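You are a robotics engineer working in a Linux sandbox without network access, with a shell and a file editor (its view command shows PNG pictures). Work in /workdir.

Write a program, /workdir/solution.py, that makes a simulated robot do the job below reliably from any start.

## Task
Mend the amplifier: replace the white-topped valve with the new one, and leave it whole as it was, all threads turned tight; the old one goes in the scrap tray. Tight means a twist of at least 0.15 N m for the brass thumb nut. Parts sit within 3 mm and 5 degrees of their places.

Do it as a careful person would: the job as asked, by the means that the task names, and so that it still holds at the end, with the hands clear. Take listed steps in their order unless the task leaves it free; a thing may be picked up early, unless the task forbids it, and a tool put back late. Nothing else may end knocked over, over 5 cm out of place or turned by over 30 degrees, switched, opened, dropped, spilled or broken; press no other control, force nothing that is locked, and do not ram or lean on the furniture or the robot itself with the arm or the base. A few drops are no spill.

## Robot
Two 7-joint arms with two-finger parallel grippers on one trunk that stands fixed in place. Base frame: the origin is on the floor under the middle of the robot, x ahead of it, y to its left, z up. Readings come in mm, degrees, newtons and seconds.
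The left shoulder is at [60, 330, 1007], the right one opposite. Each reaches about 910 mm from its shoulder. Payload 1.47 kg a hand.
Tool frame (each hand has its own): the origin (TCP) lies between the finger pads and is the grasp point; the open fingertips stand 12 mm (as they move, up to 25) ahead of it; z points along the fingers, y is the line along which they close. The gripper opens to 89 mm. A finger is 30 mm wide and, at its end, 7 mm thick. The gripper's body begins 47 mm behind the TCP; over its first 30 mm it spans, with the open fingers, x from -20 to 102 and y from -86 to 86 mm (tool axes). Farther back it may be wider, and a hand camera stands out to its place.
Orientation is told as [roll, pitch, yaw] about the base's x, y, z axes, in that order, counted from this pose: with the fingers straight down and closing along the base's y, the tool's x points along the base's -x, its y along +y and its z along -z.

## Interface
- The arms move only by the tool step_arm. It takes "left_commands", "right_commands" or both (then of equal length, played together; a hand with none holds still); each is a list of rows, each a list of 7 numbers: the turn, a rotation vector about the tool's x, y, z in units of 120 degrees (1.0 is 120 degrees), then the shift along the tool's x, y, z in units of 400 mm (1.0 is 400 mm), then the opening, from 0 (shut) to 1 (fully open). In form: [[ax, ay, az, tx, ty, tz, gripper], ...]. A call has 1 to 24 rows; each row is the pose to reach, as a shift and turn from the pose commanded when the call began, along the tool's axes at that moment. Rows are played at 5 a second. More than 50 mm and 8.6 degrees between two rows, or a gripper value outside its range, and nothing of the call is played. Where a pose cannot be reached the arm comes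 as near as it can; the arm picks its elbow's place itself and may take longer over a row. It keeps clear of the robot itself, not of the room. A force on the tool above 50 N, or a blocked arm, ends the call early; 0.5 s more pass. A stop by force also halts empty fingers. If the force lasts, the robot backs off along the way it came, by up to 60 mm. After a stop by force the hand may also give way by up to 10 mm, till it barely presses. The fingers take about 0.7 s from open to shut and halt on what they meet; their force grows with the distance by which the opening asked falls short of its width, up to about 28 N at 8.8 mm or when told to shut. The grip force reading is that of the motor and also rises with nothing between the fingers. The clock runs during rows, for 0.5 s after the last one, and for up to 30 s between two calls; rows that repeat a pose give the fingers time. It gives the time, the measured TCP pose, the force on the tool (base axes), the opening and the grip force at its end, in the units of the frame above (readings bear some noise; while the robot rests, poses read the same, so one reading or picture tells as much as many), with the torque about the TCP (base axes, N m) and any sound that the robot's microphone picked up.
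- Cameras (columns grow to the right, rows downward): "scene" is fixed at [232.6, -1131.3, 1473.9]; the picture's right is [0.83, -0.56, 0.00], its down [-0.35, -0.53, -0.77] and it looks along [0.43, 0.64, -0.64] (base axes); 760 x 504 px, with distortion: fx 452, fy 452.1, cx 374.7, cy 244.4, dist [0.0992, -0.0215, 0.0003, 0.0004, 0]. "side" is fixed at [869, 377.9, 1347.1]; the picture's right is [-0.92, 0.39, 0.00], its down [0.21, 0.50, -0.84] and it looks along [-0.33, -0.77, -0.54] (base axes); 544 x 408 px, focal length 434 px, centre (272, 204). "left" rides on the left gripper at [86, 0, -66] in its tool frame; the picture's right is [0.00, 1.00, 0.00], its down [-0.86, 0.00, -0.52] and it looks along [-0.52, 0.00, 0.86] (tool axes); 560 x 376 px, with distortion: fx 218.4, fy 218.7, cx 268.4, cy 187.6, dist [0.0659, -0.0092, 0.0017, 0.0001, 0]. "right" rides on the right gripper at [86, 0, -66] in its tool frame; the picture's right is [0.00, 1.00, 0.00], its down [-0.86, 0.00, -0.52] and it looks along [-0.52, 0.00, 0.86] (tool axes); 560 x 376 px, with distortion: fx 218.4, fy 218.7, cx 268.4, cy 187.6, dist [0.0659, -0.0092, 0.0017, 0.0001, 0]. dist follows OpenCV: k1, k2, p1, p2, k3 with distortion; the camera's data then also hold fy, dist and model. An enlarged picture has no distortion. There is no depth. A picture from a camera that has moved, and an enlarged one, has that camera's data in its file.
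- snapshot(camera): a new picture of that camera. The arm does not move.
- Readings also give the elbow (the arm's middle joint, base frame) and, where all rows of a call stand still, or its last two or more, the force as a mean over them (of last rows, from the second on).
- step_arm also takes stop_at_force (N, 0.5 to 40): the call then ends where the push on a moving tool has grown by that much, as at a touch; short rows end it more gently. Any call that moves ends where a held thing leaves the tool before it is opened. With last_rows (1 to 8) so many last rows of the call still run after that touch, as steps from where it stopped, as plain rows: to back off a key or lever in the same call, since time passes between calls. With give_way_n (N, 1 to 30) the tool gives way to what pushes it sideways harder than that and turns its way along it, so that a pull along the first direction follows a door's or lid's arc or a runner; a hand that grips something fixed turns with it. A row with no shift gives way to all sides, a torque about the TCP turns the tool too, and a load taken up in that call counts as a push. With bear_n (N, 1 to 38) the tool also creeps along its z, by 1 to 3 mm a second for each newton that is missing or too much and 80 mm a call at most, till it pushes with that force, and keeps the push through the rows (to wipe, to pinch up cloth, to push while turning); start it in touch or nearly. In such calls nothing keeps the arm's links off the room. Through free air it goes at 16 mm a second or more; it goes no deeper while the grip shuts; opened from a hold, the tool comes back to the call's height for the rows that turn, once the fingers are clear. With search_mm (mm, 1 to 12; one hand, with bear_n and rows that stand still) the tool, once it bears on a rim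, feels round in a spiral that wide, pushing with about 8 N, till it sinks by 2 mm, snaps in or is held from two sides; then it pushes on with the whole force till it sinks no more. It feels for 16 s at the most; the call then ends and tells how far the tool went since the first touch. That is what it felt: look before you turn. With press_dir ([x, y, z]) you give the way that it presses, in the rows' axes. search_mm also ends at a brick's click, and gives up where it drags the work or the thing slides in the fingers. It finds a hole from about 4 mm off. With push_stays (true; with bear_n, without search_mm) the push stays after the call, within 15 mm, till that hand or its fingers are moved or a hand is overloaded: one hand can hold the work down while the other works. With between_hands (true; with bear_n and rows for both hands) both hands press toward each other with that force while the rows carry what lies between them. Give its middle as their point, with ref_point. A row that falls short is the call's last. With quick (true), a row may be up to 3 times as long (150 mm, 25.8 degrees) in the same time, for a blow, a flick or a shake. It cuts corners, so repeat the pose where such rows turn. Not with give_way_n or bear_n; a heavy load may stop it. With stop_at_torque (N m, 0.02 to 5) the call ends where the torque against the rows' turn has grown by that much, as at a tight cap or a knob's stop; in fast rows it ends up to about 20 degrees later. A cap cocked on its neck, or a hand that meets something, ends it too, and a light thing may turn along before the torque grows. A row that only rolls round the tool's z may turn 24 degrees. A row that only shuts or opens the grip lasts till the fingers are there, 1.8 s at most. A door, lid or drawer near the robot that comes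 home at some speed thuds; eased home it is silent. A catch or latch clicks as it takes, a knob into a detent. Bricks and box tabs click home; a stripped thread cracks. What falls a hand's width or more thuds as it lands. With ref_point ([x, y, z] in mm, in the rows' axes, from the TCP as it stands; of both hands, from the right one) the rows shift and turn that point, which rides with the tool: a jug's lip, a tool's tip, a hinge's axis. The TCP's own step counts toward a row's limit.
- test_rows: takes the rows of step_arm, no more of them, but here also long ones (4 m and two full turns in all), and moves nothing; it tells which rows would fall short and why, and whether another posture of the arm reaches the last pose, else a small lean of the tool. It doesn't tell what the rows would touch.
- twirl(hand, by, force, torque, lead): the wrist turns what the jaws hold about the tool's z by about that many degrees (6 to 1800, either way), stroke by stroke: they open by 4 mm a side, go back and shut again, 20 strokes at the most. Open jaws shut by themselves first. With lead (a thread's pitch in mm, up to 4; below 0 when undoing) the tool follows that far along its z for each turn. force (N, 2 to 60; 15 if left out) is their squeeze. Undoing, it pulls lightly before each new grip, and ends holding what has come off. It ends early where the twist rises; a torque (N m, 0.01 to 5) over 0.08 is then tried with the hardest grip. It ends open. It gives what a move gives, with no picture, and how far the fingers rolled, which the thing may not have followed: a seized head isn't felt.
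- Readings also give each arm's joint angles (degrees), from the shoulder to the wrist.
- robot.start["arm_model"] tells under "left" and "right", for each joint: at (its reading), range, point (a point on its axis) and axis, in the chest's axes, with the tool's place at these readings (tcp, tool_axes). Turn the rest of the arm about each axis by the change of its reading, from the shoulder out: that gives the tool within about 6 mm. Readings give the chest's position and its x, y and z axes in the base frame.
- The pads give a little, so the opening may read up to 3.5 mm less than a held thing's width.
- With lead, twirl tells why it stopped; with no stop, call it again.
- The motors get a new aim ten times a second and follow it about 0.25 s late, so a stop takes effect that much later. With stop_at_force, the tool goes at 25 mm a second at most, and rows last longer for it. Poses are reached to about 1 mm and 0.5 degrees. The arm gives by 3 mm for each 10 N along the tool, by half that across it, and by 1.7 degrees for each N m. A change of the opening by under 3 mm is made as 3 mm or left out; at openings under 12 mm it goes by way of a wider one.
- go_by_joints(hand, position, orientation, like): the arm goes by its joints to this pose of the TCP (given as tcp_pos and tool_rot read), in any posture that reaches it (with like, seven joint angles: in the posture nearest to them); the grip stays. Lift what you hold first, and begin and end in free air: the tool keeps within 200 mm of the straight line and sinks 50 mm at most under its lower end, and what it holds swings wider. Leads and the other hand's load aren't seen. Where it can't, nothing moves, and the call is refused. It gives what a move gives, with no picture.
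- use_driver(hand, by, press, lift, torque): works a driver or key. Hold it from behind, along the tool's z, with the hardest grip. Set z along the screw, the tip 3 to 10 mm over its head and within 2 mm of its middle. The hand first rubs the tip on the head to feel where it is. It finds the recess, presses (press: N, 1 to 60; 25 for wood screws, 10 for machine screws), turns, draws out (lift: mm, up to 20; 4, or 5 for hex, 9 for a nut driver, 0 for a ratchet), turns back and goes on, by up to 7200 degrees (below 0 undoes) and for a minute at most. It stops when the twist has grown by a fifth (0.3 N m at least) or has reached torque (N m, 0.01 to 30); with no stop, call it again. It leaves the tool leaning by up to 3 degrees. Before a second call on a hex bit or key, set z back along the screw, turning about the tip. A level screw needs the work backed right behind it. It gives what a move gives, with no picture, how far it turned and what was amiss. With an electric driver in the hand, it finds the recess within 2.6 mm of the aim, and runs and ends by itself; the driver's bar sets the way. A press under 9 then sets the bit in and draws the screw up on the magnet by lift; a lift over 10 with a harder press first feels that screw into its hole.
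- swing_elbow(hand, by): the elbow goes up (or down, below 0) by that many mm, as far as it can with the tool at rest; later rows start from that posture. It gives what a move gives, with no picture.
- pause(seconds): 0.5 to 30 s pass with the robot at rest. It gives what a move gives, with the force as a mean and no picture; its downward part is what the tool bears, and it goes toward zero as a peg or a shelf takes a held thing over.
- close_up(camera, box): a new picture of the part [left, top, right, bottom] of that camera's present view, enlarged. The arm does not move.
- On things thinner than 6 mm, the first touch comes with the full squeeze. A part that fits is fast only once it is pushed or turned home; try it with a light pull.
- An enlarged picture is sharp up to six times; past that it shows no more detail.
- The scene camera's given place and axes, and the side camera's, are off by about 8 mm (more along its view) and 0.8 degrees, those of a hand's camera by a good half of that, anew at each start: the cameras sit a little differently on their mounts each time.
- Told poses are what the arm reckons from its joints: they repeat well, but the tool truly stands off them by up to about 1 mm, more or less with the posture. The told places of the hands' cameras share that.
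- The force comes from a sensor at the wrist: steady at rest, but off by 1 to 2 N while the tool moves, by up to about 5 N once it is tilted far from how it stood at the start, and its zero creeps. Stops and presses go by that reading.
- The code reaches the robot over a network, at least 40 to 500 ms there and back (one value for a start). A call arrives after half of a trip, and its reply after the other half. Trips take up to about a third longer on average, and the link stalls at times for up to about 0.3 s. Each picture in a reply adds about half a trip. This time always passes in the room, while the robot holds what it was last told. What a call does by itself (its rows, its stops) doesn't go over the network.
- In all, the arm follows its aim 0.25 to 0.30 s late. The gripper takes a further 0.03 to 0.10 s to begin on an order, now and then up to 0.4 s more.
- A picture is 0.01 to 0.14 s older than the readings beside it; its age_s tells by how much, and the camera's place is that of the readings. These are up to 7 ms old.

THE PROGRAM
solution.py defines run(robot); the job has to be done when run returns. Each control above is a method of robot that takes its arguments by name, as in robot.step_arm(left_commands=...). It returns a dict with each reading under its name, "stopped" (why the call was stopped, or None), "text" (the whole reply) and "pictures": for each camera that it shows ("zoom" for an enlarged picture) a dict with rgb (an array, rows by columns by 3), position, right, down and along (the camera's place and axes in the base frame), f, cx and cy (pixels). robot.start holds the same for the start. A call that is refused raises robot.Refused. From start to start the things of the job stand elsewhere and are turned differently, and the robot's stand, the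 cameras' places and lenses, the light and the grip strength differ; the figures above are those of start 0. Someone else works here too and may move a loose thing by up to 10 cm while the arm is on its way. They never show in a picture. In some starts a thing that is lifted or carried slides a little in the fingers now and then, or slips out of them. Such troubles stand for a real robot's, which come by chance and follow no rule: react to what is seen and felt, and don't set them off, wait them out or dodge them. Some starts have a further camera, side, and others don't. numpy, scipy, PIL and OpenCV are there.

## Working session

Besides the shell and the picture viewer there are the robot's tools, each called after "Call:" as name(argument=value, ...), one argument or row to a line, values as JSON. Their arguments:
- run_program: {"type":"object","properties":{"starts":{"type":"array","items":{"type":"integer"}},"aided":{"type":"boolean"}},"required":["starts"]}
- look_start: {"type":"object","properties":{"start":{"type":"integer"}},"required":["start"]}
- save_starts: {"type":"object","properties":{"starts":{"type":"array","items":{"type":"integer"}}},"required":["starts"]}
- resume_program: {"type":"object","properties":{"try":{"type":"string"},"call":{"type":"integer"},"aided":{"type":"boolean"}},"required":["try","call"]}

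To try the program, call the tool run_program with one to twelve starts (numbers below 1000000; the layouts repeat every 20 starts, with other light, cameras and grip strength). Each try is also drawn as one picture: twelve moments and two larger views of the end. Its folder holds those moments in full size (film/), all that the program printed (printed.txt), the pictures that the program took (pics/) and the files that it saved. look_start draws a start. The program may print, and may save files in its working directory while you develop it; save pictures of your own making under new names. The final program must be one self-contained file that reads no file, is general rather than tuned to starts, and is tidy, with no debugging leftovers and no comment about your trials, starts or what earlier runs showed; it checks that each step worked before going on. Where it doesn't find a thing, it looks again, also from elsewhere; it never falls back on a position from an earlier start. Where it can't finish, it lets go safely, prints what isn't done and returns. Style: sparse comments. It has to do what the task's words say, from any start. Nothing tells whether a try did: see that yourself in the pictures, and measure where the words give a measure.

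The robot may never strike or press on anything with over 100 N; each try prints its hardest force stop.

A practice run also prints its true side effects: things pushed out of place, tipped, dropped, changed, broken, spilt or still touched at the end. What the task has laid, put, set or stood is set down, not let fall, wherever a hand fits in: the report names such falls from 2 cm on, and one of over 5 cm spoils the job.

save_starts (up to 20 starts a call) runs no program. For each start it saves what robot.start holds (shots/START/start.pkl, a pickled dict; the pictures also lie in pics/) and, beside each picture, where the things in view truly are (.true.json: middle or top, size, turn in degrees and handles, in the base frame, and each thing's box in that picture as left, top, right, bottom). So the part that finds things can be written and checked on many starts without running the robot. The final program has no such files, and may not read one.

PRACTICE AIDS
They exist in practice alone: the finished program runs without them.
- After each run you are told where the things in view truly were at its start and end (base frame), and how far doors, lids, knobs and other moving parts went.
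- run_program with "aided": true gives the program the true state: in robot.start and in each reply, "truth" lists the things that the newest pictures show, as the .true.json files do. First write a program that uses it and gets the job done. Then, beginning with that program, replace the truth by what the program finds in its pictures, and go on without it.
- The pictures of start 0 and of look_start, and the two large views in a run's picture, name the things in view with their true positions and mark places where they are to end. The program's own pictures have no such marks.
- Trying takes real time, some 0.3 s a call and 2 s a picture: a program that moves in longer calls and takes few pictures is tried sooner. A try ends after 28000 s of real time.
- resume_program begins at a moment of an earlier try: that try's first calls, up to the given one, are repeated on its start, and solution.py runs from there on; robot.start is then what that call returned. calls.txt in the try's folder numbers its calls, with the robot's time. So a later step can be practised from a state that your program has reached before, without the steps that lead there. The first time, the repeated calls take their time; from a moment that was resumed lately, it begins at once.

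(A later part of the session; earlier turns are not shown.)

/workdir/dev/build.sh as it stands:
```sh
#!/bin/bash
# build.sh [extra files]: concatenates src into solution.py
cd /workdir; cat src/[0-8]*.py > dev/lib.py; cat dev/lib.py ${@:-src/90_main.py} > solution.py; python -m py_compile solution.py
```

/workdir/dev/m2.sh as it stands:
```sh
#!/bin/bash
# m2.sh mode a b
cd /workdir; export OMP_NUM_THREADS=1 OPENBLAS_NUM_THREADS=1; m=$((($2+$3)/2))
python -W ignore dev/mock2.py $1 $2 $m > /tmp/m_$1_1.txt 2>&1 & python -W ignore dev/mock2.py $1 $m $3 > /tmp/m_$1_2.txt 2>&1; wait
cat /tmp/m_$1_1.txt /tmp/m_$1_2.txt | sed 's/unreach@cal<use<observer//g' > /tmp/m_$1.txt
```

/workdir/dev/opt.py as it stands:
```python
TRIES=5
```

View /workdir/runs/042_start73/film.png

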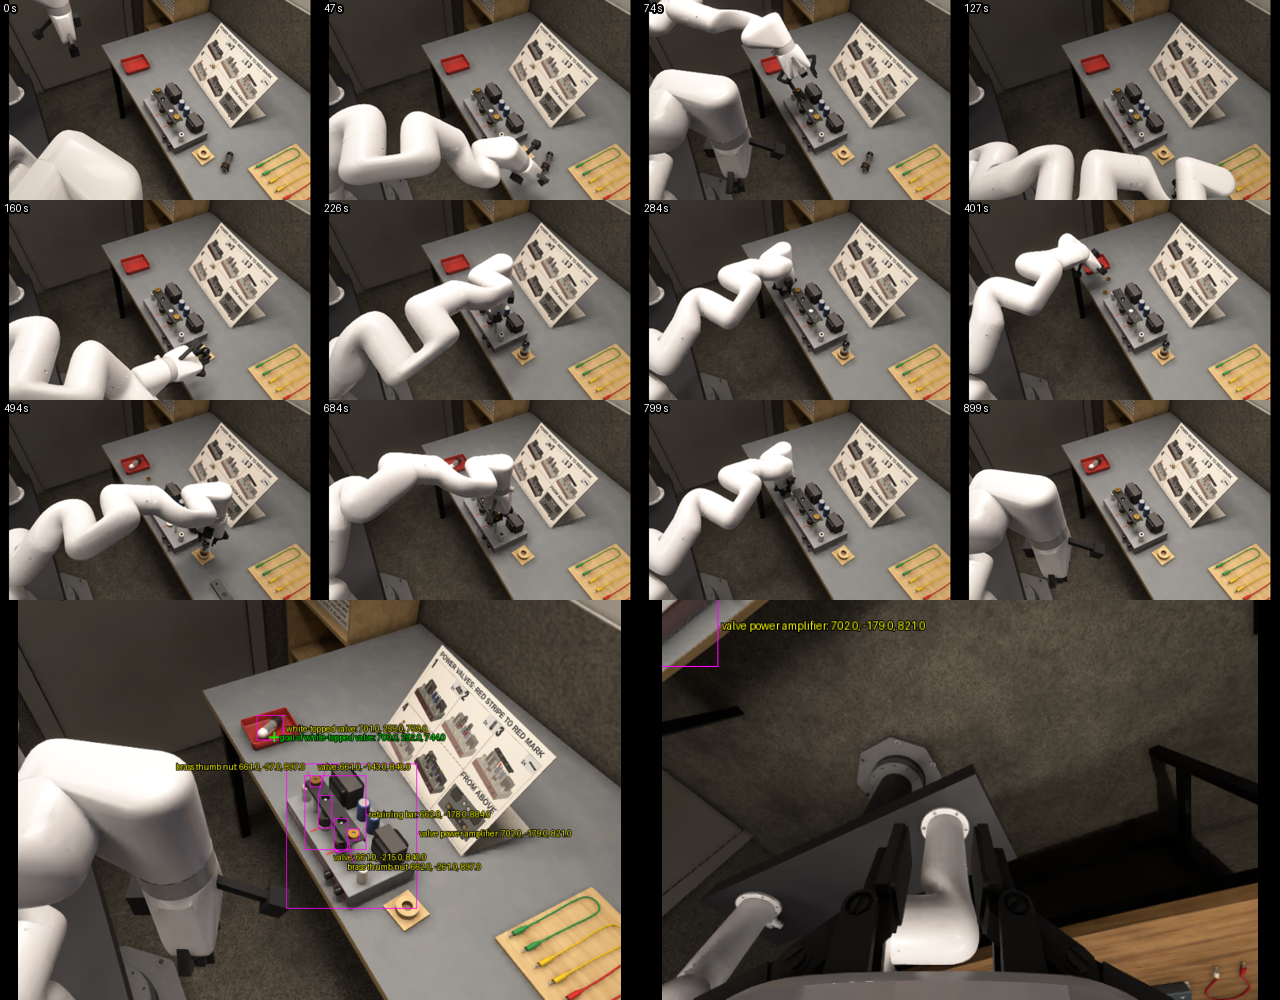

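```bash
cd /workdir && cat dev/mock2.py; ls runs/042_start73/pics | tr '\n' ' '
```

```text
"""planning under disturbances: mock2.py MODE seed0 seed1;  MODE in plain, shift, move, drop"""
import sys,io,contextlib; sys.path.insert(0,'/workdir/dev')
from mock import *
BARE=pickle.load(open('/workdir/dev/bare.pkl','rb'))
GX,GY=np.meshgrid(np.arange(-200,1200,10.),np.arange(-1200,1200,10.),indexing='ij')
def ghost(t,T):
    g=copy.copy(t); g.put(T); g.propped=False; return g
def foot(t,T):
    if len(t.balls) and not isinstance(t,Amplifier): return placed(T,t.balls)*[1,1,0,1]
    p=np.vstack([apply(flat(x,y,0,a),lattice(np.linspace(-hx,hx,5),np.linspace(-hy,hy,7),[0])) for x,y,a,hx,hy,r,_ in ghost(t,T).prisms()])
    return np.c_[p,np.full(len(p),3.)]
def play(mode,seed):
    n=seed%20; rng=np.random.default_rng(seed); R,w=setup(n); notes=[]
    inland=10*cv2.distanceTransform(np.uint8(BARE[n]),cv2.DIST_L2,5)
    def truth(t): return R.true[t] if t in R.true else t.pose if t.offset is not None else None
    def others(t): return [p for o in w.things if o is not t and not o.in_hand and truth(o) is not None and (o in R.true or o.parent is None) for p in ghost(o,truth(o)).prisms()]
    def free(t,T,m):
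        b=foot(t,T); return clearance(b,others(t))>m and (sample(inland,(b[:,1::-1]+[1200,200])/10)-b[:,3]).min()>0
    def nudge(t,r,a,m=12):
        T0=truth(t)
        for _ in range(200):
            T=shift(ring(rng.uniform(r/2.5,r),0,rng.uniform(0,360)))@shift(pos(T0))@about(Z,rng.uniform(-a,a))@shift(-pos(T0))@T0
            if free(t,T,m): R.true[t]=T; return True
    nudge(w.amp,4,1.5,0)
    if mode=='shift':
        nudge(w.amp,25,8)
        for t in (w.tray,w.holder,w.new): nudge(t,80,40)
    first=dict(R.true); bare=BARE[n].copy()
    for t,T in first.items(): bare&=np.min([beside(GX,GY,p) for p in ghost(t,T).prisms()],0)>(14 if t is w.amp else 5)
    L.overhead=lambda views,kind,x,*a,**k: bare.astype(np.float32) if kind=='bench' and x.shape==bare.shape else real_over([v for v in views if v.rgb.any()],kind,x,*a,**k)
    def seek(views,patches,yaws,area=None,*a,**k):
        for t,T in R.true.items():
            if t.patches is patches and not (isinstance(t,Nut) and t.sure):
                x,y,z=pos(T) if not isinstance(t,Nut) else apply(T,[[0,0,6.5]])[0]
                if area and not(area[0]<x<area[1] and area[2]<y<area[3]): break
                return itertools.repeat((flat(x,y,BENCH,azimuth(T[:3,2]) if isinstance(t,Valve) else yaw_of(T)),.9))
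        return real_seek(views,patches,yaws,*a,**k) if area is None else itertools.repeat((np.eye(4),0))
    L.seek=seek
    def fit(t,v,reach):
        if t in R.true and t.parent is None:
            near=gap(R.true[t],t.pose)<reach+(16 if reach>10 else 3) or isinstance(t,Nut) and reach>10 and np.linalg.norm(pos(R.true[t]-t.pose)[:2])<25
            T=R.true[t]@about(Z,circle(1) if isinstance(t,(Nut,Valve)) and reach<10 else [0])
            return (T[swing(T,t.pose).argmin()],.9) if near else (t.pose,.1)
        return t.pose,.9
    Thing.fit=Nut.fit=Valve.fit=fit; w.perched=lambda *a:False
    take0,carry0=w.take,w.carry; left=[2]
    def take(t,route):
        if mode=='move' and t.parent is None and left[0] and rng.random()<.4 and nudge(t,100,20): left[0]-=1; notes.append('MOVED '+t.name)
        take0(t,route)
    def carry(h,goal,*a):
        t=h.held
        if mode=='drop' and left[0] and rng.random()<.25:
            for _ in range(300):
                p=pos(t.pose)+rng.random()*(pos(goal)-pos(t.pose))+rng.normal(0,30,3); k=rng.integers(3)
                if isinstance(t,Nut): T=flat(*p[:2],BENCH,rng.uniform(0,360))@[np.eye(4),up(11.5)@about(Y,90),up(13)@DOWN][k]
                else: T=flat(*p[:2],BENCH,rng.uniform(0,360) if isinstance(t,Valve) else yaw_of(t.pose)+rng.normal(0,20))@t.resting
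                if free(t,T,2):
                    left[0]-=1; R.true[t]=T; h.opening=R.o[h.name+'_opening']=0.; h.jaws=0
                    notes.append('DROP %s %s tilt %.0f gap %.0f'%(t.name,np.round(pos(T)[:2]),slant(T),clearance(foot(t,T),others(t)))); raise Setback('dropped')
        carry0(h,goal,*a)
    drag0=w.drag
    def drag(t):
        p=t.pose; r=drag0(t); notes.append('DRAG %s %s %.0f'%(t.name,r,gap(p,t.pose)))
        if r: R.true[t]=shift(pos(t.pose-p))@R.true.get(t,p)
        return r
    w.take,w.carry,w.drag=take,carry,drag
    t0=time.time(); out=io.StringIO(); res='ok'
    try:
        with contextlib.redirect_stdout(out):
            for name,step,vital in w.steps()+[Step('clear',w.clear_off)]:
                if not w.attempt(step,5) and vital: res='FAILED '+name; break
    except Exception: res='CRASH '+name+traceback.format_exc()[-700:]
    sb=collections.Counter(l[9:] for l in out.getvalue().splitlines() if 'dropped' not in l and 'no longer' not in l)
    print(mode,seed,'L%d'%n,res,R.n,'%.0fs'%(time.time()-t0),*R.log,notes or '',dict(sb) or '',flush=True); Workshop.lift=LIFT
    return R,w
LIFT=Workshop.lift
if __name__=='__main__':
    for s in range(int(sys.argv[2]),int(sys.argv[3])): play(sys.argv[1],s)
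000_left.json 000_left.png 000_right.json 000_right.png 000_scene.json 000_scene.png 000_side.json 000_side.png 007_right.json 007_right.png 009_right.json 009_right.png 012_right.json 012_right.png 014_right.json 014_right.png 019_right.json 019_right.png 023_zoom.json 023_zoom.png 027_right.json 027_right.png 030_zoom.json 030_zoom.png 037_left.json 037_left.png 043_left.json 043_left.png 045_left.json 045_left.png 048_left.json 048_left.png 050_left.json 050_left.png 053_zoom.json 053_zoom.png 061_zoom.json 061_zoom.png 074_zoom.json 074_zoom.png 080_zoom.json 080_zoom.png 091_zoom.json 091_zoom.png 105_zoom.json 105_zoom.png 156_zoom.json 156_zoom.png 161_zoom.json 161_zoom.png 210_zoom.json 210_zoom.png 216_zoom.json 216_zoom.png 229_zoom.json 229_zoom.png 234_zoom.json 234_zoom.png 248_zoom.json 248_zoom.png 254_zoom.json 254_zoom.png 259_zoom.json 259_zoom.png 262_zoom.json 262_zoom.png 268_zoom.json 268_zoom.png 276_zoom.json 276_zoom.png 290_zoom.json 290_zoom.png 295_zoom.json 295_zoom.png 303_zoom.json 303_zoom.png 311_zoom.json 311_zoom.png 329_zoom.json 329_zoom.png 338_zoom.json 338_zoom.png 386_zoom.json 386_zoom.png 396_zoom.json 396_zoom.png 403_zoom.json 403_zoom.png 411_zoom.json 411_zoom.png 
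```

View /workdir/runs/042_start73/film/08_494s.png

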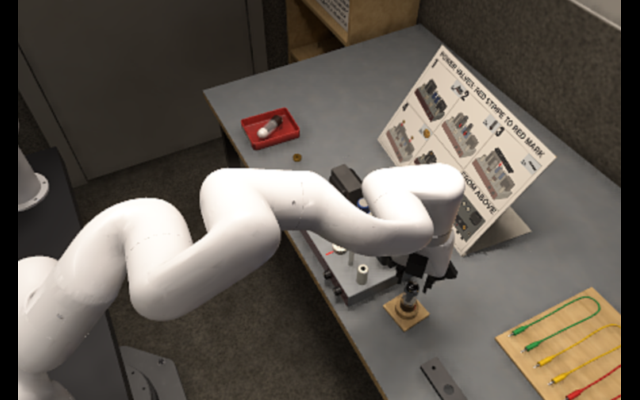

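```bash
cd /workdir && dev/build.sh dev/rec.py dev/main.py dev/opt.py && (nohup dev/m2.sh shift 100 180 > /dev/null 2>&1 &) ; sleep 2; echo started
```

```text
started
```

Call:
run_program(
  starts=[128,129,130,131,132,133,134,135,136,137,138,139],
  aided=true,
)

```text
start 128: the program ran to its end; ended at 778 s after 366 calls; force stops 0; side effects: none; picture: runs/043_start128/film.png
truly, at the start (base frame, mm): valve power amplifier middle [672.0, -141.0, 821.0], turned -110.0 degrees; retaining bar middle [634.0, -127.0, 884.0], turned -110.0 degrees; valve middle [647.0, -93.0, 840.0], turned -110.0 degrees; valve middle [528.0, -462.0, 755.0], turned 44.0 degrees; brass thumb nut middle [662.0, -50.0, 897.0], turned -110.0 degrees; brass thumb nut middle [607.0, -204.0, 897.0], turned -110.0 degrees; white-topped valve middle [622.0, -161.0, 840.0], turned -110.0 degrees; poweramp scrap top [656.0, 310.0, 744.0], turned -69.0 degrees
truly, at the end (base frame, mm): valve power amplifier middle [672.0, -141.0, 821.0], turned -110.0 degrees; retaining bar middle [635.0, -127.0, 884.0], turned -109.0 degrees; valve middle [646.0, -93.0, 840.0], turned -110.0 degrees; valve middle [622.0, -161.0, 840.0], turned -109.0 degrees; brass thumb nut middle [662.0, -50.0, 897.0], turned 51.0 degrees; brass thumb nut middle [607.0, -204.0, 897.0], turned 74.0 degrees; white-topped valve middle [660.0, 314.0, 759.0], turned 135.0 degrees; poweramp scrap top [656.0, 310.0, 744.0], turned -69.0 degrees
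truly, parts that move: power amplifier presence knob turns from 0 (shut) to 270 (open) degrees: 100 at the start, 100 to 100 on the way, 100 at the end; power amplifier level knob turns from 0 (shut) to 270 (open) degrees: 100 at the start, 100 to 100 on the way, 100 at the end
Setback: the fingers missed the second nut
done, calls 366

start 129: the program ran to its end; ended at 819 s after 328 calls; force stops 0; side effects: none; picture: runs/043_start129/film.png
truly, at the start (base frame, mm): valve power amplifier middle [579.0, -430.0, 821.0], turned -115.0 degrees; retaining bar middle [543.0, -413.0, 884.0], turned -115.0 degrees; valve middle [558.0, -381.0, 840.0], turned -115.0 degrees; valve middle [458.0, -657.0, 755.0], turned 140.0 degrees; brass thumb nut middle [578.0, -339.0, 897.0], turned -115.0 degrees; brass thumb nut middle [508.0, -487.0, 897.0], turned -115.0 degrees; white-topped valve middle [528.0, -446.0, 840.0], turned -115.0 degrees; poweramp scrap top [893.0, -92.0, 744.0], turned -124.0 degrees; power amplifier presence knob middle [446.0, -497.0, 771.0], turned to 100.0 degrees (shut 0.0, open 270.0); power amplifier level knob middle [465.0, -456.0, 771.0], turned to 100.0 degrees (shut 0.0, open 270.0); valve holder middle [362.0, -575.0, 752.0], turned -107.0 degrees
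truly, at the end (base frame, mm): valve power amplifier middle [579.0, -430.0, 821.0], turned -115.0 degrees; retaining bar middle [543.0, -413.0, 884.0], turned -115.0 degrees; valve middle [558.0, -381.0, 840.0], turned -115.0 degrees; valve middle [527.0, -446.0, 840.0], turned -115.0 degrees; brass thumb nut middle [578.0, -339.0, 897.0], turned 62.0 degrees; brass thumb nut middle [508.0, -487.0, 897.0], turned 16.0 degrees; white-topped valve middle [896.0, -84.0, 759.0], turned -88.0 degrees; poweramp scrap top [893.0, -92.0, 744.0], turned -124.0 degrees; power amplifier presence knob middle [446.0, -497.0, 771.0], turned to 100.0 degrees (shut 0.0, open 270.0); power amplifier level knob middle [465.0, -456.0, 771.0], turned to 100.0 degrees (shut 0.0, open 270.0); valve holder middle [362.0, -575.0, 752.0], turned -107.0 degrees
truly, parts that move: power amplifier presence knob turns from 0 (shut) to 270 (open) degrees: 100 at the start, 100 to 100 on the way, 100 at the end; power amplifier level knob turns from 0 (shut) to 270 (open) degrees: 100 at the start, 100 to 100 on the way, 100 at the end
done, calls 328

start 130: the program ran to its end; ended at 1191 s after 476 calls; force stops 0; side effects: poweramp scrap was pushed out of place; picture: runs/043_start130/film.png
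truly, at the start (base frame, mm): valve power amplifier middle [732.0, -383.0, 821.0], turned -75.0 degrees; retaining bar middle [694.0, -393.0, 884.0], turned -75.0 degrees; valve middle [684.0, -359.0, 840.0], turned -75.0 degrees; valve middle [647.0, -676.0, 761.0], turned 128.0 degrees; brass thumb nut middle [672.0, -314.0, 897.0], turned -75.0 degrees; brass thumb nut middle [716.0, -473.0, 897.0], turned -75.0 degrees; white-topped valve middle [703.0, -428.0, 840.0], turned -75.0 degrees; poweramp scrap top [647.0, 64.0, 744.0], turned -81.0 degrees; scrap tray middle [647.0, 64.0, 755.0], turned -81.0 degrees; power amplifier level knob middle [663.0, -477.0, 771.0], turned to 100.0 degrees (shut 0.0, open 270.0)
truly, at the end (base frame, mm): valve power amplifier middle [732.0, -383.0, 821.0], turned -75.0 degrees; retaining bar middle [694.0, -394.0, 884.0], turned -74.0 degrees; valve middle [684.0, -359.0, 840.0], turned -75.0 degrees; valve middle [703.0, -428.0, 840.0], turned -74.0 degrees; brass thumb nut middle [672.0, -315.0, 897.0], turned 53.0 degrees; brass thumb nut middle [704.0, -213.0, 746.0], turned -10.0 degrees; white-topped valve middle [615.0, -180.0, 759.0], turned -174.0 degrees; poweramp scrap top [594.0, -192.0, 744.0], turned -39.0 degrees; scrap tray middle [594.0, -192.0, 755.0], turned -39.0 degrees; power amplifier level knob middle [663.0, -477.0, 771.0], turned to 100.0 degrees (shut 0.0, open 270.0); power amplifier presence knob middle [675.0, -520.0, 771.0], turned to 100.0 degrees (shut 0.0, open 270.0); amplifier leaflet middle [1016.0, -402.0, 873.0], turned -84.0 degrees
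truly, parts that move: power amplifier level knob turns from 0 (shut) to 270 (open) degrees: 100 at the start, 100 to 100 on the way, 100 at the end; power amplifier presence knob turns from 0 (shut) to 270 (open) degrees: 100 at the start, 100 to 100 on the way, 100 at the end
Setback: the first nut slipped out of the fingers
Setback: the fingers met something beside the first nut
Setback: the fingers met something beside the first nut
Setback: the scrap tray was not in its place
Setback: the first nut needs another grip
Setback: the first nut needs another grip
Setback: the first nut slipped out of the fingers
Setback: the fingers met something beside the first nut
Setback: the fingers met something beside the first nut
Not done: tighten the nuts

start 131: the program ran to its end; ended at 959 s after 456 calls; force stops 0; side effects: none; picture: runs/043_start131/film.png
truly, at the start (base frame, mm): valve power amplifier middle [678.0, 70.0, 821.0], turned -48.0 degrees; retaining bar middle [648.0, 43.0, 884.0], turned -48.0 degrees; valve middle [624.0, 70.0, 840.0], turned -48.0 degrees; valve middle [531.0, -218.0, 755.0], turned 7.0 degrees; brass thumb nut middle [594.0, 105.0, 897.0], turned -48.0 degrees; brass thumb nut middle [703.0, -18.0, 897.0], turned -48.0 degrees; white-topped valve middle [672.0, 16.0, 840.0], turned -48.0 degrees; poweramp scrap top [643.0, 464.0, 744.0], turned -61.0 degrees
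truly, at the end (base frame, mm): valve power amplifier middle [678.0, 70.0, 821.0], turned -48.0 degrees; retaining bar middle [648.0, 42.0, 884.0], turned -48.0 degrees; valve middle [624.0, 70.0, 840.0], turned -48.0 degrees; valve middle [672.0, 16.0, 840.0], turned -48.0 degrees; brass thumb nut middle [594.0, 105.0, 897.0], turned 110.0 degrees; brass thumb nut middle [703.0, -18.0, 897.0], turned -58.0 degrees; white-topped valve middle [643.0, 474.0, 759.0], turned -26.0 degrees; poweramp scrap top [643.0, 464.0, 744.0], turned -61.0 degrees
truly, parts that move: power amplifier level knob turns from 0 (shut) to 270 (open) degrees: 100 at the start, 100 to 100 on the way, 100 at the end; power amplifier presence knob turns from 0 (shut) to 270 (open) degrees: 100 at the start, 100 to 100 on the way, 100 at the end
done, calls 456

start 132: the program ran to its end; ended at 820 s after 389 calls; force stops 0; side effects: none; picture: runs/043_start132/film.png
truly, at the start (base frame, mm): valve power amplifier middle [705.0, 186.0, 821.0], turned -66.0 degrees; retaining bar middle [668.0, 169.0, 884.0], turned -66.0 degrees; valve middle [653.0, 202.0, 840.0], turned -66.0 degrees; valve middle [554.0, -137.0, 755.0], turned -6.0 degrees; brass thumb nut middle [635.0, 244.0, 897.0], turned -66.0 degrees; brass thumb nut middle [702.0, 94.0, 897.0], turned -66.0 degrees; white-topped valve middle [683.0, 136.0, 840.0], turned -66.0 degrees; poweramp scrap top [657.0, 496.0, 744.0], turned -123.0 degrees; power amplifier presence knob middle [669.0, 41.0, 771.0], turned to 100.0 degrees (shut 0.0, open 270.0); power amplifier level knob middle [650.0, 82.0, 771.0], turned to 100.0 degrees (shut 0.0, open 270.0); valve holder middle [682.0,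 -151.0, 752.0], turned -65.0 degrees
truly, at the end (base frame, mm): valve power amplifier middle [705.0, 186.0, 821.0], turned -66.0 degrees; retaining bar middle [669.0, 169.0, 884.0], turned -65.0 degrees; valve middle [653.0, 202.0, 840.0], turned -66.0 degrees; valve middle [683.0, 136.0, 840.0], turned -66.0 degrees; brass thumb nut middle [635.0, 244.0, 897.0], turned 102.0 degrees; brass thumb nut middle [702.0, 94.0, 897.0], turned -174.0 degrees; white-topped valve middle [665.0, 489.0, 759.0], turned -147.0 degrees; poweramp scrap top [657.0, 496.0, 744.0], turned -123.0 degrees
truly, parts that move: power amplifier presence knob turns from 0 (shut) to 270 (open) degrees: 100 at the start, 100 to 100 on the way, 100 at the end; power amplifier level knob turns from 0 (shut) to 270 (open) degrees: 100 at the start, 100 to 100 on the way, 100 at the end
Setback: the bar is no longer in its place
done, calls 389

start 133: the program ran to its end; ended at 833 s after 390 calls; force stops 0; side effects: none; picture: runs/043_start133/film.png
truly, at the start (base frame, mm): valve power amplifier middle [702.0, -179.0, 821.0], turned -90.0 degrees; retaining bar middle [662.0, -179.0, 884.0], turned -90.0 degrees; valve middle [661.0, -143.0, 840.0], turned -90.0 degrees; valve middle [792.0, -463.0, 755.0], turned 130.0 degrees; brass thumb nut middle [661.0, -97.0, 897.0], turned -90.0 degrees; brass thumb nut middle [662.0, -261.0, 897.0], turned -90.0 degrees; white-topped valve middle [662.0, -215.0, 840.0], turned -90.0 degrees; poweramp scrap top [700.0, 252.0, 744.0], turned -93.0 degrees; power amplifier level knob middle [610.0, -251.0, 771.0], turned to 100.0 degrees (shut 0.0, open 270.0); power amplifier presence knob middle [610.0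, -296.0, 771.0], turned to 100.0 degrees (shut 0.0, open 270.0)
truly, at the end (base frame, mm): valve power amplifier middle [702.0, -179.0, 821.0], turned -90.0 degrees; retaining bar middle [662.0, -179.0, 884.0], turned -90.0 degrees; valve middle [662.0, -143.0, 840.0], turned -90.0 degrees; valve middle [661.0, -215.0, 840.0], turned -90.0 degrees; brass thumb nut middle [661.0, -97.0, 897.0], turned 126.0 degrees; brass thumb nut middle [662.0, -261.0, 897.0], turned 20.0 degrees; white-topped valve middle [695.0, 254.0, 759.0], turned 109.0 degrees; poweramp scrap top [700.0, 252.0, 744.0], turned -93.0 degrees
truly, parts that move: power amplifier level knob turns from 0 (shut) to 270 (open) degrees: 100 at the start, 100 to 100 on the way, 100 at the end; power amplifier presence knob turns from 0 (shut) to 270 (open) degrees: 100 at the start, 100 to 100 on the way, 100 at the end
Setback: no hand can bring the second nut where it belongs
Setback: no hand can bring the second nut where it belongs
Setback: no hand can bring the second nut where it belongs
Setback: no hand can bring the second nut where it belongs
Setback: no hand can bring the second nut where it belongs
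Not done: tighten the second nut
done, calls 390

start 134: the program ran to its end; ended at 911 s after 384 calls; force stops 0; side effects: none; picture: runs/043_start134/film.png
truly, at the start (base frame, mm): valve power amplifier middle [664.0, 334.0, 821.0], turned -44.0 degrees; retaining bar middle [637.0, 305.0, 884.0], turned -44.0 degrees; valve middle [611.0, 330.0, 840.0], turned -44.0 degrees; valve middle [690.0, 33.0, 755.0], turned 41.0 degrees; brass thumb nut middle [578.0, 362.0, 897.0], turned -44.0 degrees; brass thumb nut middle [696.0, 248.0, 897.0], turned -44.0 degrees; white-topped valve middle [663.0, 280.0, 840.0], turned -44.0 degrees; poweramp scrap top [292.0, 564.0, 744.0], turned -41.0 degrees
truly, at the end (base frame, mm): valve power amplifier middle [664.0, 334.0, 821.0], turned -44.0 degrees; retaining bar middle [637.0, 304.0, 884.0], turned -44.0 degrees; valve middle [611.0, 330.0, 840.0], turned -44.0 degrees; valve middle [663.0, 280.0, 840.0], turned -44.0 degrees; brass thumb nut middle [578.0, 362.0, 897.0], turned 87.0 degrees; brass thumb nut middle [696.0, 248.0, 897.0], turned 115.0 degrees; white-topped valve middle [288.0, 557.0, 759.0], turned 148.0 degrees; poweramp scrap top [292.0, 564.0, 744.0], turned -41.0 degrees; scrap tray middle [292.0, 564.0, 755.0], turned -41.0 degrees
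truly, parts that move: power amplifier level knob turns from 0 (shut) to 270 (open) degrees: 100 at the start, 100 to 100 on the way, 100 at the end; power amplifier presence knob turns from 0 (shut) to 270 (open) degrees: 100 at the start, 100 to 100 on the way, 100 at the end
Setback: the bar slipped out of the fingers
done, calls 384

start 135: the program ran to its end; ended at 688 s after 335 calls; force stops 0; side effects: none; picture: runs/043_start135/film.png
truly, at the start (base frame, mm): valve power amplifier middle [693.0, -189.0, 821.0], turned -58.0 degrees; retaining bar middle [659.0, -210.0, 884.0], turned -58.0 degrees; valve middle [640.0, -179.0, 840.0], turned -58.0 degrees; valve middle [644.0, -405.0, 755.0], turned -93.0 degrees; brass thumb nut middle [616.0, -140.0, 897.0], turned -58.0 degrees; brass thumb nut middle [702.0, -280.0, 897.0], turned -58.0 degrees; white-topped valve middle [677.0, -240.0, 840.0], turned -58.0 degrees; poweramp scrap top [654.0, 204.0, 744.0], turned -118.0 degrees
truly, at the end (base frame, mm): valve power amplifier middle [693.0, -189.0, 821.0], turned -58.0 degrees; retaining bar middle [660.0, -210.0, 884.0], turned -58.0 degrees; valve middle [640.0, -179.0, 840.0], turned -58.0 degrees; valve middle [677.0, -241.0, 840.0], turned -60.0 degrees; brass thumb nut middle [616.0, -140.0, 897.0], turned 97.0 degrees; brass thumb nut middle [702.0, -280.0, 897.0], turned 102.0 degrees; white-topped valve middle [662.0, 203.0, 759.0], turned 84.0 degrees; poweramp scrap top [654.0, 204.0, 744.0], turned -118.0 degrees
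truly, parts that move: power amplifier level knob turns from 0 (shut) to 270 (open) degrees: 100 at the start, 100 to 100 on the way, 100 at the end; power amplifier presence knob turns from 0 (shut) to 270 (open) degrees: 100 at the start, 100 to 100 on the way, 100 at the end
done, calls 335

start 136: the program ran to its end; ended at 824 s after 441 calls; force stops 0; side effects: none; picture: runs/043_start136/film.png
truly, at the start (base frame, mm): valve power amplifier middle [648.0, 203.0, 821.0], turned -106.0 degrees; retaining bar middle [609.0, 214.0, 884.0], turned -106.0 degrees; valve middle [620.0, 249.0, 840.0], turned -106.0 degrees; valve middle [534.0, -185.0, 755.0], turned -23.0 degrees; brass thumb nut middle [633.0, 293.0, 897.0], turned -106.0 degrees; brass thumb nut middle [586.0, 136.0, 897.0], turned -106.0 degrees; white-topped valve middle [599.0, 180.0, 840.0], turned -106.0 degrees; poweramp scrap top [658.0, 469.0, 744.0], turned -67.0 degrees
truly, at the end (base frame, mm): valve power amplifier middle [648.0, 203.0, 821.0], turned -106.0 degrees; retaining bar middle [609.0, 214.0, 884.0], turned -107.0 degrees; valve middle [620.0, 249.0, 840.0], turned -106.0 degrees; valve middle [599.0, 180.0, 840.0], turned -108.0 degrees; brass thumb nut middle [633.0, 293.0, 897.0], turned -48.0 degrees; brass thumb nut middle [586.0, 136.0, 897.0], turned 11.0 degrees; white-topped valve middle [666.0, 472.0, 759.0], turned 120.0 degrees; poweramp scrap top [658.0, 469.0, 744.0], turned -67.0 degrees
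truly, parts that move: power amplifier level knob turns from 0 (shut) to 270 (open) degrees: 100 at the start, 100 to 100 on the way, 100 at the end; power amplifier presence knob turns from 0 (shut) to 270 (open) degrees: 100 at the start, 100 to 100 on the way, 100 at the end
Setback: the fingers missed the second nut
done, calls 441

start 137: the program ran to its end; ended at 958 s after 431 calls; force stops 0; side effects: none; picture: runs/043_start137/film.png
truly, at the start (base frame, mm): valve power amplifier middle [679.0, 51.0, 821.0], turned -54.0 degrees; retaining bar middle [646.0, 27.0, 884.0], turned -54.0 degrees; valve middle [625.0, 57.0, 840.0], turned -54.0 degrees; valve middle [533.0, -357.0, 755.0], turned 50.0 degrees; brass thumb nut middle [599.0, 94.0, 897.0], turned -54.0 degrees; brass thumb nut middle [694.0, -39.0, 897.0], turned -54.0 degrees; white-topped valve middle [667.0, -2.0, 840.0], turned -54.0 degrees; poweramp scrap top [658.0, 396.0, 744.0], turned -87.0 degrees
truly, at the end (base frame, mm): valve power amplifier middle [679.0, 51.0, 821.0], turned -54.0 degrees; retaining bar middle [646.0, 28.0, 884.0], turned -54.0 degrees; valve middle [625.0, 57.0, 840.0], turned -54.0 degrees; valve middle [668.0, -2.0, 840.0], turned -54.0 degrees; brass thumb nut middle [599.0, 94.0, 897.0], turned 106.0 degrees; brass thumb nut middle [694.0, -39.0, 897.0], turned 49.0 degrees; white-topped valve middle [667.0, 397.0, 759.0], turned -111.0 degrees; poweramp scrap top [658.0, 396.0, 744.0], turned -87.0 degrees
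truly, parts that move: power amplifier level knob turns from 0 (shut) to 270 (open) degrees: 100 at the start, 100 to 100 on the way, 100 at the end; power amplifier presence knob turns from 0 (shut) to 270 (open) degrees: 100 at the start, 100 to 100 on the way, 100 at the end
done, calls 431

start 138: the program ran to its end; ended at 766 s after 380 calls; force stops 0; side effects: none; picture: runs/043_start138/film.png
truly, at the start (base frame, mm): valve power amplifier middle [666.0, -101.0, 821.0], turned -76.0 degrees; retaining bar middle [628.0, -111.0, 884.0], turned -76.0 degrees; valve middle [619.0, -76.0, 840.0], turned -76.0 degrees; valve middle [744.0, -479.0, 755.0], turned 158.0 degrees; brass thumb nut middle [607.0, -32.0, 897.0], turned -76.0 degrees; brass thumb nut middle [648.0, -191.0, 897.0], turned -76.0 degrees; white-topped valve middle [637.0, -146.0, 840.0], turned -76.0 degrees; poweramp scrap top [596.0, 220.0, 744.0], turned -104.0 degrees; scrap tray middle [596.0, 220.0, 755.0], turned -104.0 degrees
truly, at the end (base frame, mm): valve power amplifier middle [666.0, -101.0, 821.0], turned -76.0 degrees; retaining bar middle [628.0, -112.0, 884.0], turned -76.0 degrees; valve middle [619.0, -76.0, 840.0], turned -76.0 degrees; valve middle [636.0, -146.0, 840.0], turned -77.0 degrees; brass thumb nut middle [607.0, -32.0, 897.0], turned 31.0 degrees; brass thumb nut middle [648.0, -191.0, 897.0], turned 74.0 degrees; white-topped valve middle [608.0, 223.0, 759.0], turned 82.0 degrees; poweramp scrap top [596.0, 220.0, 744.0], turned -104.0 degrees
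truly, parts that move: power amplifier presence knob turns from 0 (shut) to 270 (open) degrees: 100 at the start, 100 to 100 on the way, 100 at the end; power amplifier level knob turns from 0 (shut) to 270 (open) degrees: 100 at the start, 100 to 100 on the way, 100 at the end
Setback: the bar slipped out of the fingers
done, calls 380

start 139: the program ran to its end; ended at 813 s after 375 calls; force stops 0; side effects: none; picture: runs/043_start139/film.png
truly, at the start (base frame, mm): valve power amplifier middle [688.0, -93.0, 821.0], turned -80.0 degrees; retaining bar middle [649.0, -100.0, 884.0], turned -80.0 degrees; valve middle [643.0, -65.0, 840.0], turned -80.0 degrees; valve middle [728.0, -374.0, 755.0], turned -178.0 degrees; brass thumb nut middle [635.0, -19.0, 897.0], turned -80.0 degrees; brass thumb nut middle [663.0, -181.0, 897.0], turned -80.0 degrees; white-topped valve middle [655.0, -135.0, 840.0], turned -80.0 degrees; poweramp scrap top [655.0, 300.0, 744.0], turned -101.0 degrees
truly, at the end (base frame, mm): valve power amplifier middle [688.0, -93.0, 821.0], turned -80.0 degrees; retaining bar middle [649.0, -100.0, 884.0], turned -80.0 degrees; valve middle [643.0, -64.0, 840.0], turned -80.0 degrees; valve middle [655.0, -135.0, 840.0], turned -80.0 degrees; brass thumb nut middle [635.0, -19.0, 897.0], turned 77.0 degrees; brass thumb nut middle [663.0, -181.0, 897.0], turned -106.0 degrees; white-topped valve middle [660.0, 294.0, 759.0], turned 41.0 degrees; poweramp scrap top [655.0, 300.0, 744.0], turned -101.0 degrees
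truly, parts that move: power amplifier presence knob turns from 0 (shut) to 270 (open) degrees: 100 at the start, 100 to 100 on the way, 100 at the end; power amplifier level knob turns from 0 (shut) to 270 (open) degrees: 100 at the start, 100 to 100 on the way, 100 at the end
done, calls 375
```

```bash
cd /workdir; grep -n "=====\|SETBACK\|REFUSED" runs/043_start130/trace.txt | cut -c1-200; grep "fit scrap\|# held first\|let go" runs/043_start130/trace.txt | cut -c1-200
```

```text
2:# ===== find the amplifier
11:# ===== stand the new valve in its holder
61:# ===== take off the first nut
105:# SETBACK the first nut slipped out of the fingers
140:# SETBACK the fingers met something beside the first nut
166:# SETBACK the fingers met something beside the first nut
225:# ===== take off the second nut
279:# ===== take off the bar
299:# ===== put the old valve in the scrap tray
311:# REFUSED go_by_joints it found no way there; nothing moved
323:# SETBACK the scrap tray was not in its place
336:# ===== have the first nut at hand
337:# ===== have the second nut at hand
338:# ===== plug in the new valve
389:# ===== put the bar back
414:# ===== tighten the second nut
468:# ===== tighten the nuts
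477:# SETBACK the first nut needs another grip
487:# SETBACK the first nut needs another grip
503:# SETBACK the first nut slipped out of the fingers
520:# SETBACK the fingers met something beside the first nut
539:# SETBACK the fingers met something beside the first nut
# fit scrap tray reach 3 sup 0.88 moved [ 0. -0.  0.] err [-1.  -0.6  0. ] yaw -170.8/-81.0 tilt 0.0/0 0.2s
# let go ('new valve', 'err [-1.2 -1.9 -0.2] yaw 135.3/-118.0 tilt 0.0/0')
# held first nut err [-0.3  2.3  0.7] yaw 89.8/129.0 tilt 52.0/52
# let go ('first nut', 'err [-11.    2.   -4.5] yaw 90.0/91.0 tilt 0.0/90')
# held first nut err [-1.7  0.6  0.2] yaw 135.2/148.0 tilt 34.8/42
# let go ('first nut', 'err [1.  4.  0.5] yaw 90.0/136.0 tilt 0.0/0')
# let go ('second nut', 'err [ 0.  -1.   0.5] yaw 90.0/42.0 tilt 0.0/0')
# let go ('bar', 'err [1. 1. 0.] yaw 15.0/15.0 tilt 0.0/0')
# fit scrap tray reach 7 sup 0.08 moved [-3.8 -8.6  0. ] err [50.1 90.8  0. ] yaw -178.1/-45.0 tilt 0.0/0 0.3s
# fit scrap tray reach 7 sup 0.06 moved [-7.9  3.2  0. ] err [ 46.1 102.7   0. ] yaw -165.9/-45.0 tilt 0.0/0 0.4s
# fit scrap tray reach 7 sup 0.04 moved [ 1.7 -6.5  0. ] err [55.6 92.9  0. ] yaw -175.8/-45.0 tilt 0.0/0 0.3s
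# fit scrap tray reach 3 sup 0.86 moved [-0. -0.  0.] err [-0.4  0.6  0. ] yaw -134.4/-45.0 tilt 0.0/0 0.2s
# fit scrap tray reach 7 sup 0.66 moved [-1.5 -4.7  0. ] err [-1.9 -4.1  0. ] yaw -134.2/-45.0 tilt 0.0/0 0.4s
# let go ('old valve', 'err [-1.4 -9.8  0.3] yaw -179.2/173.0 tilt 91.3/91')
# let go ('socket', '') ('new valve', 'err [ 0.1  0.6 -0. ] yaw -74.2/-74.0 tilt 0.0/1')
# let go ('bar', 'err [ 0.3  0.1 -0. ] yaw -74.2/-74.0 tilt 0.0/0')
# let go ('second nut', 'err [ 0.6 -0.1 -0.5] yaw -74.2/53.0 tilt 0.0/0')
```

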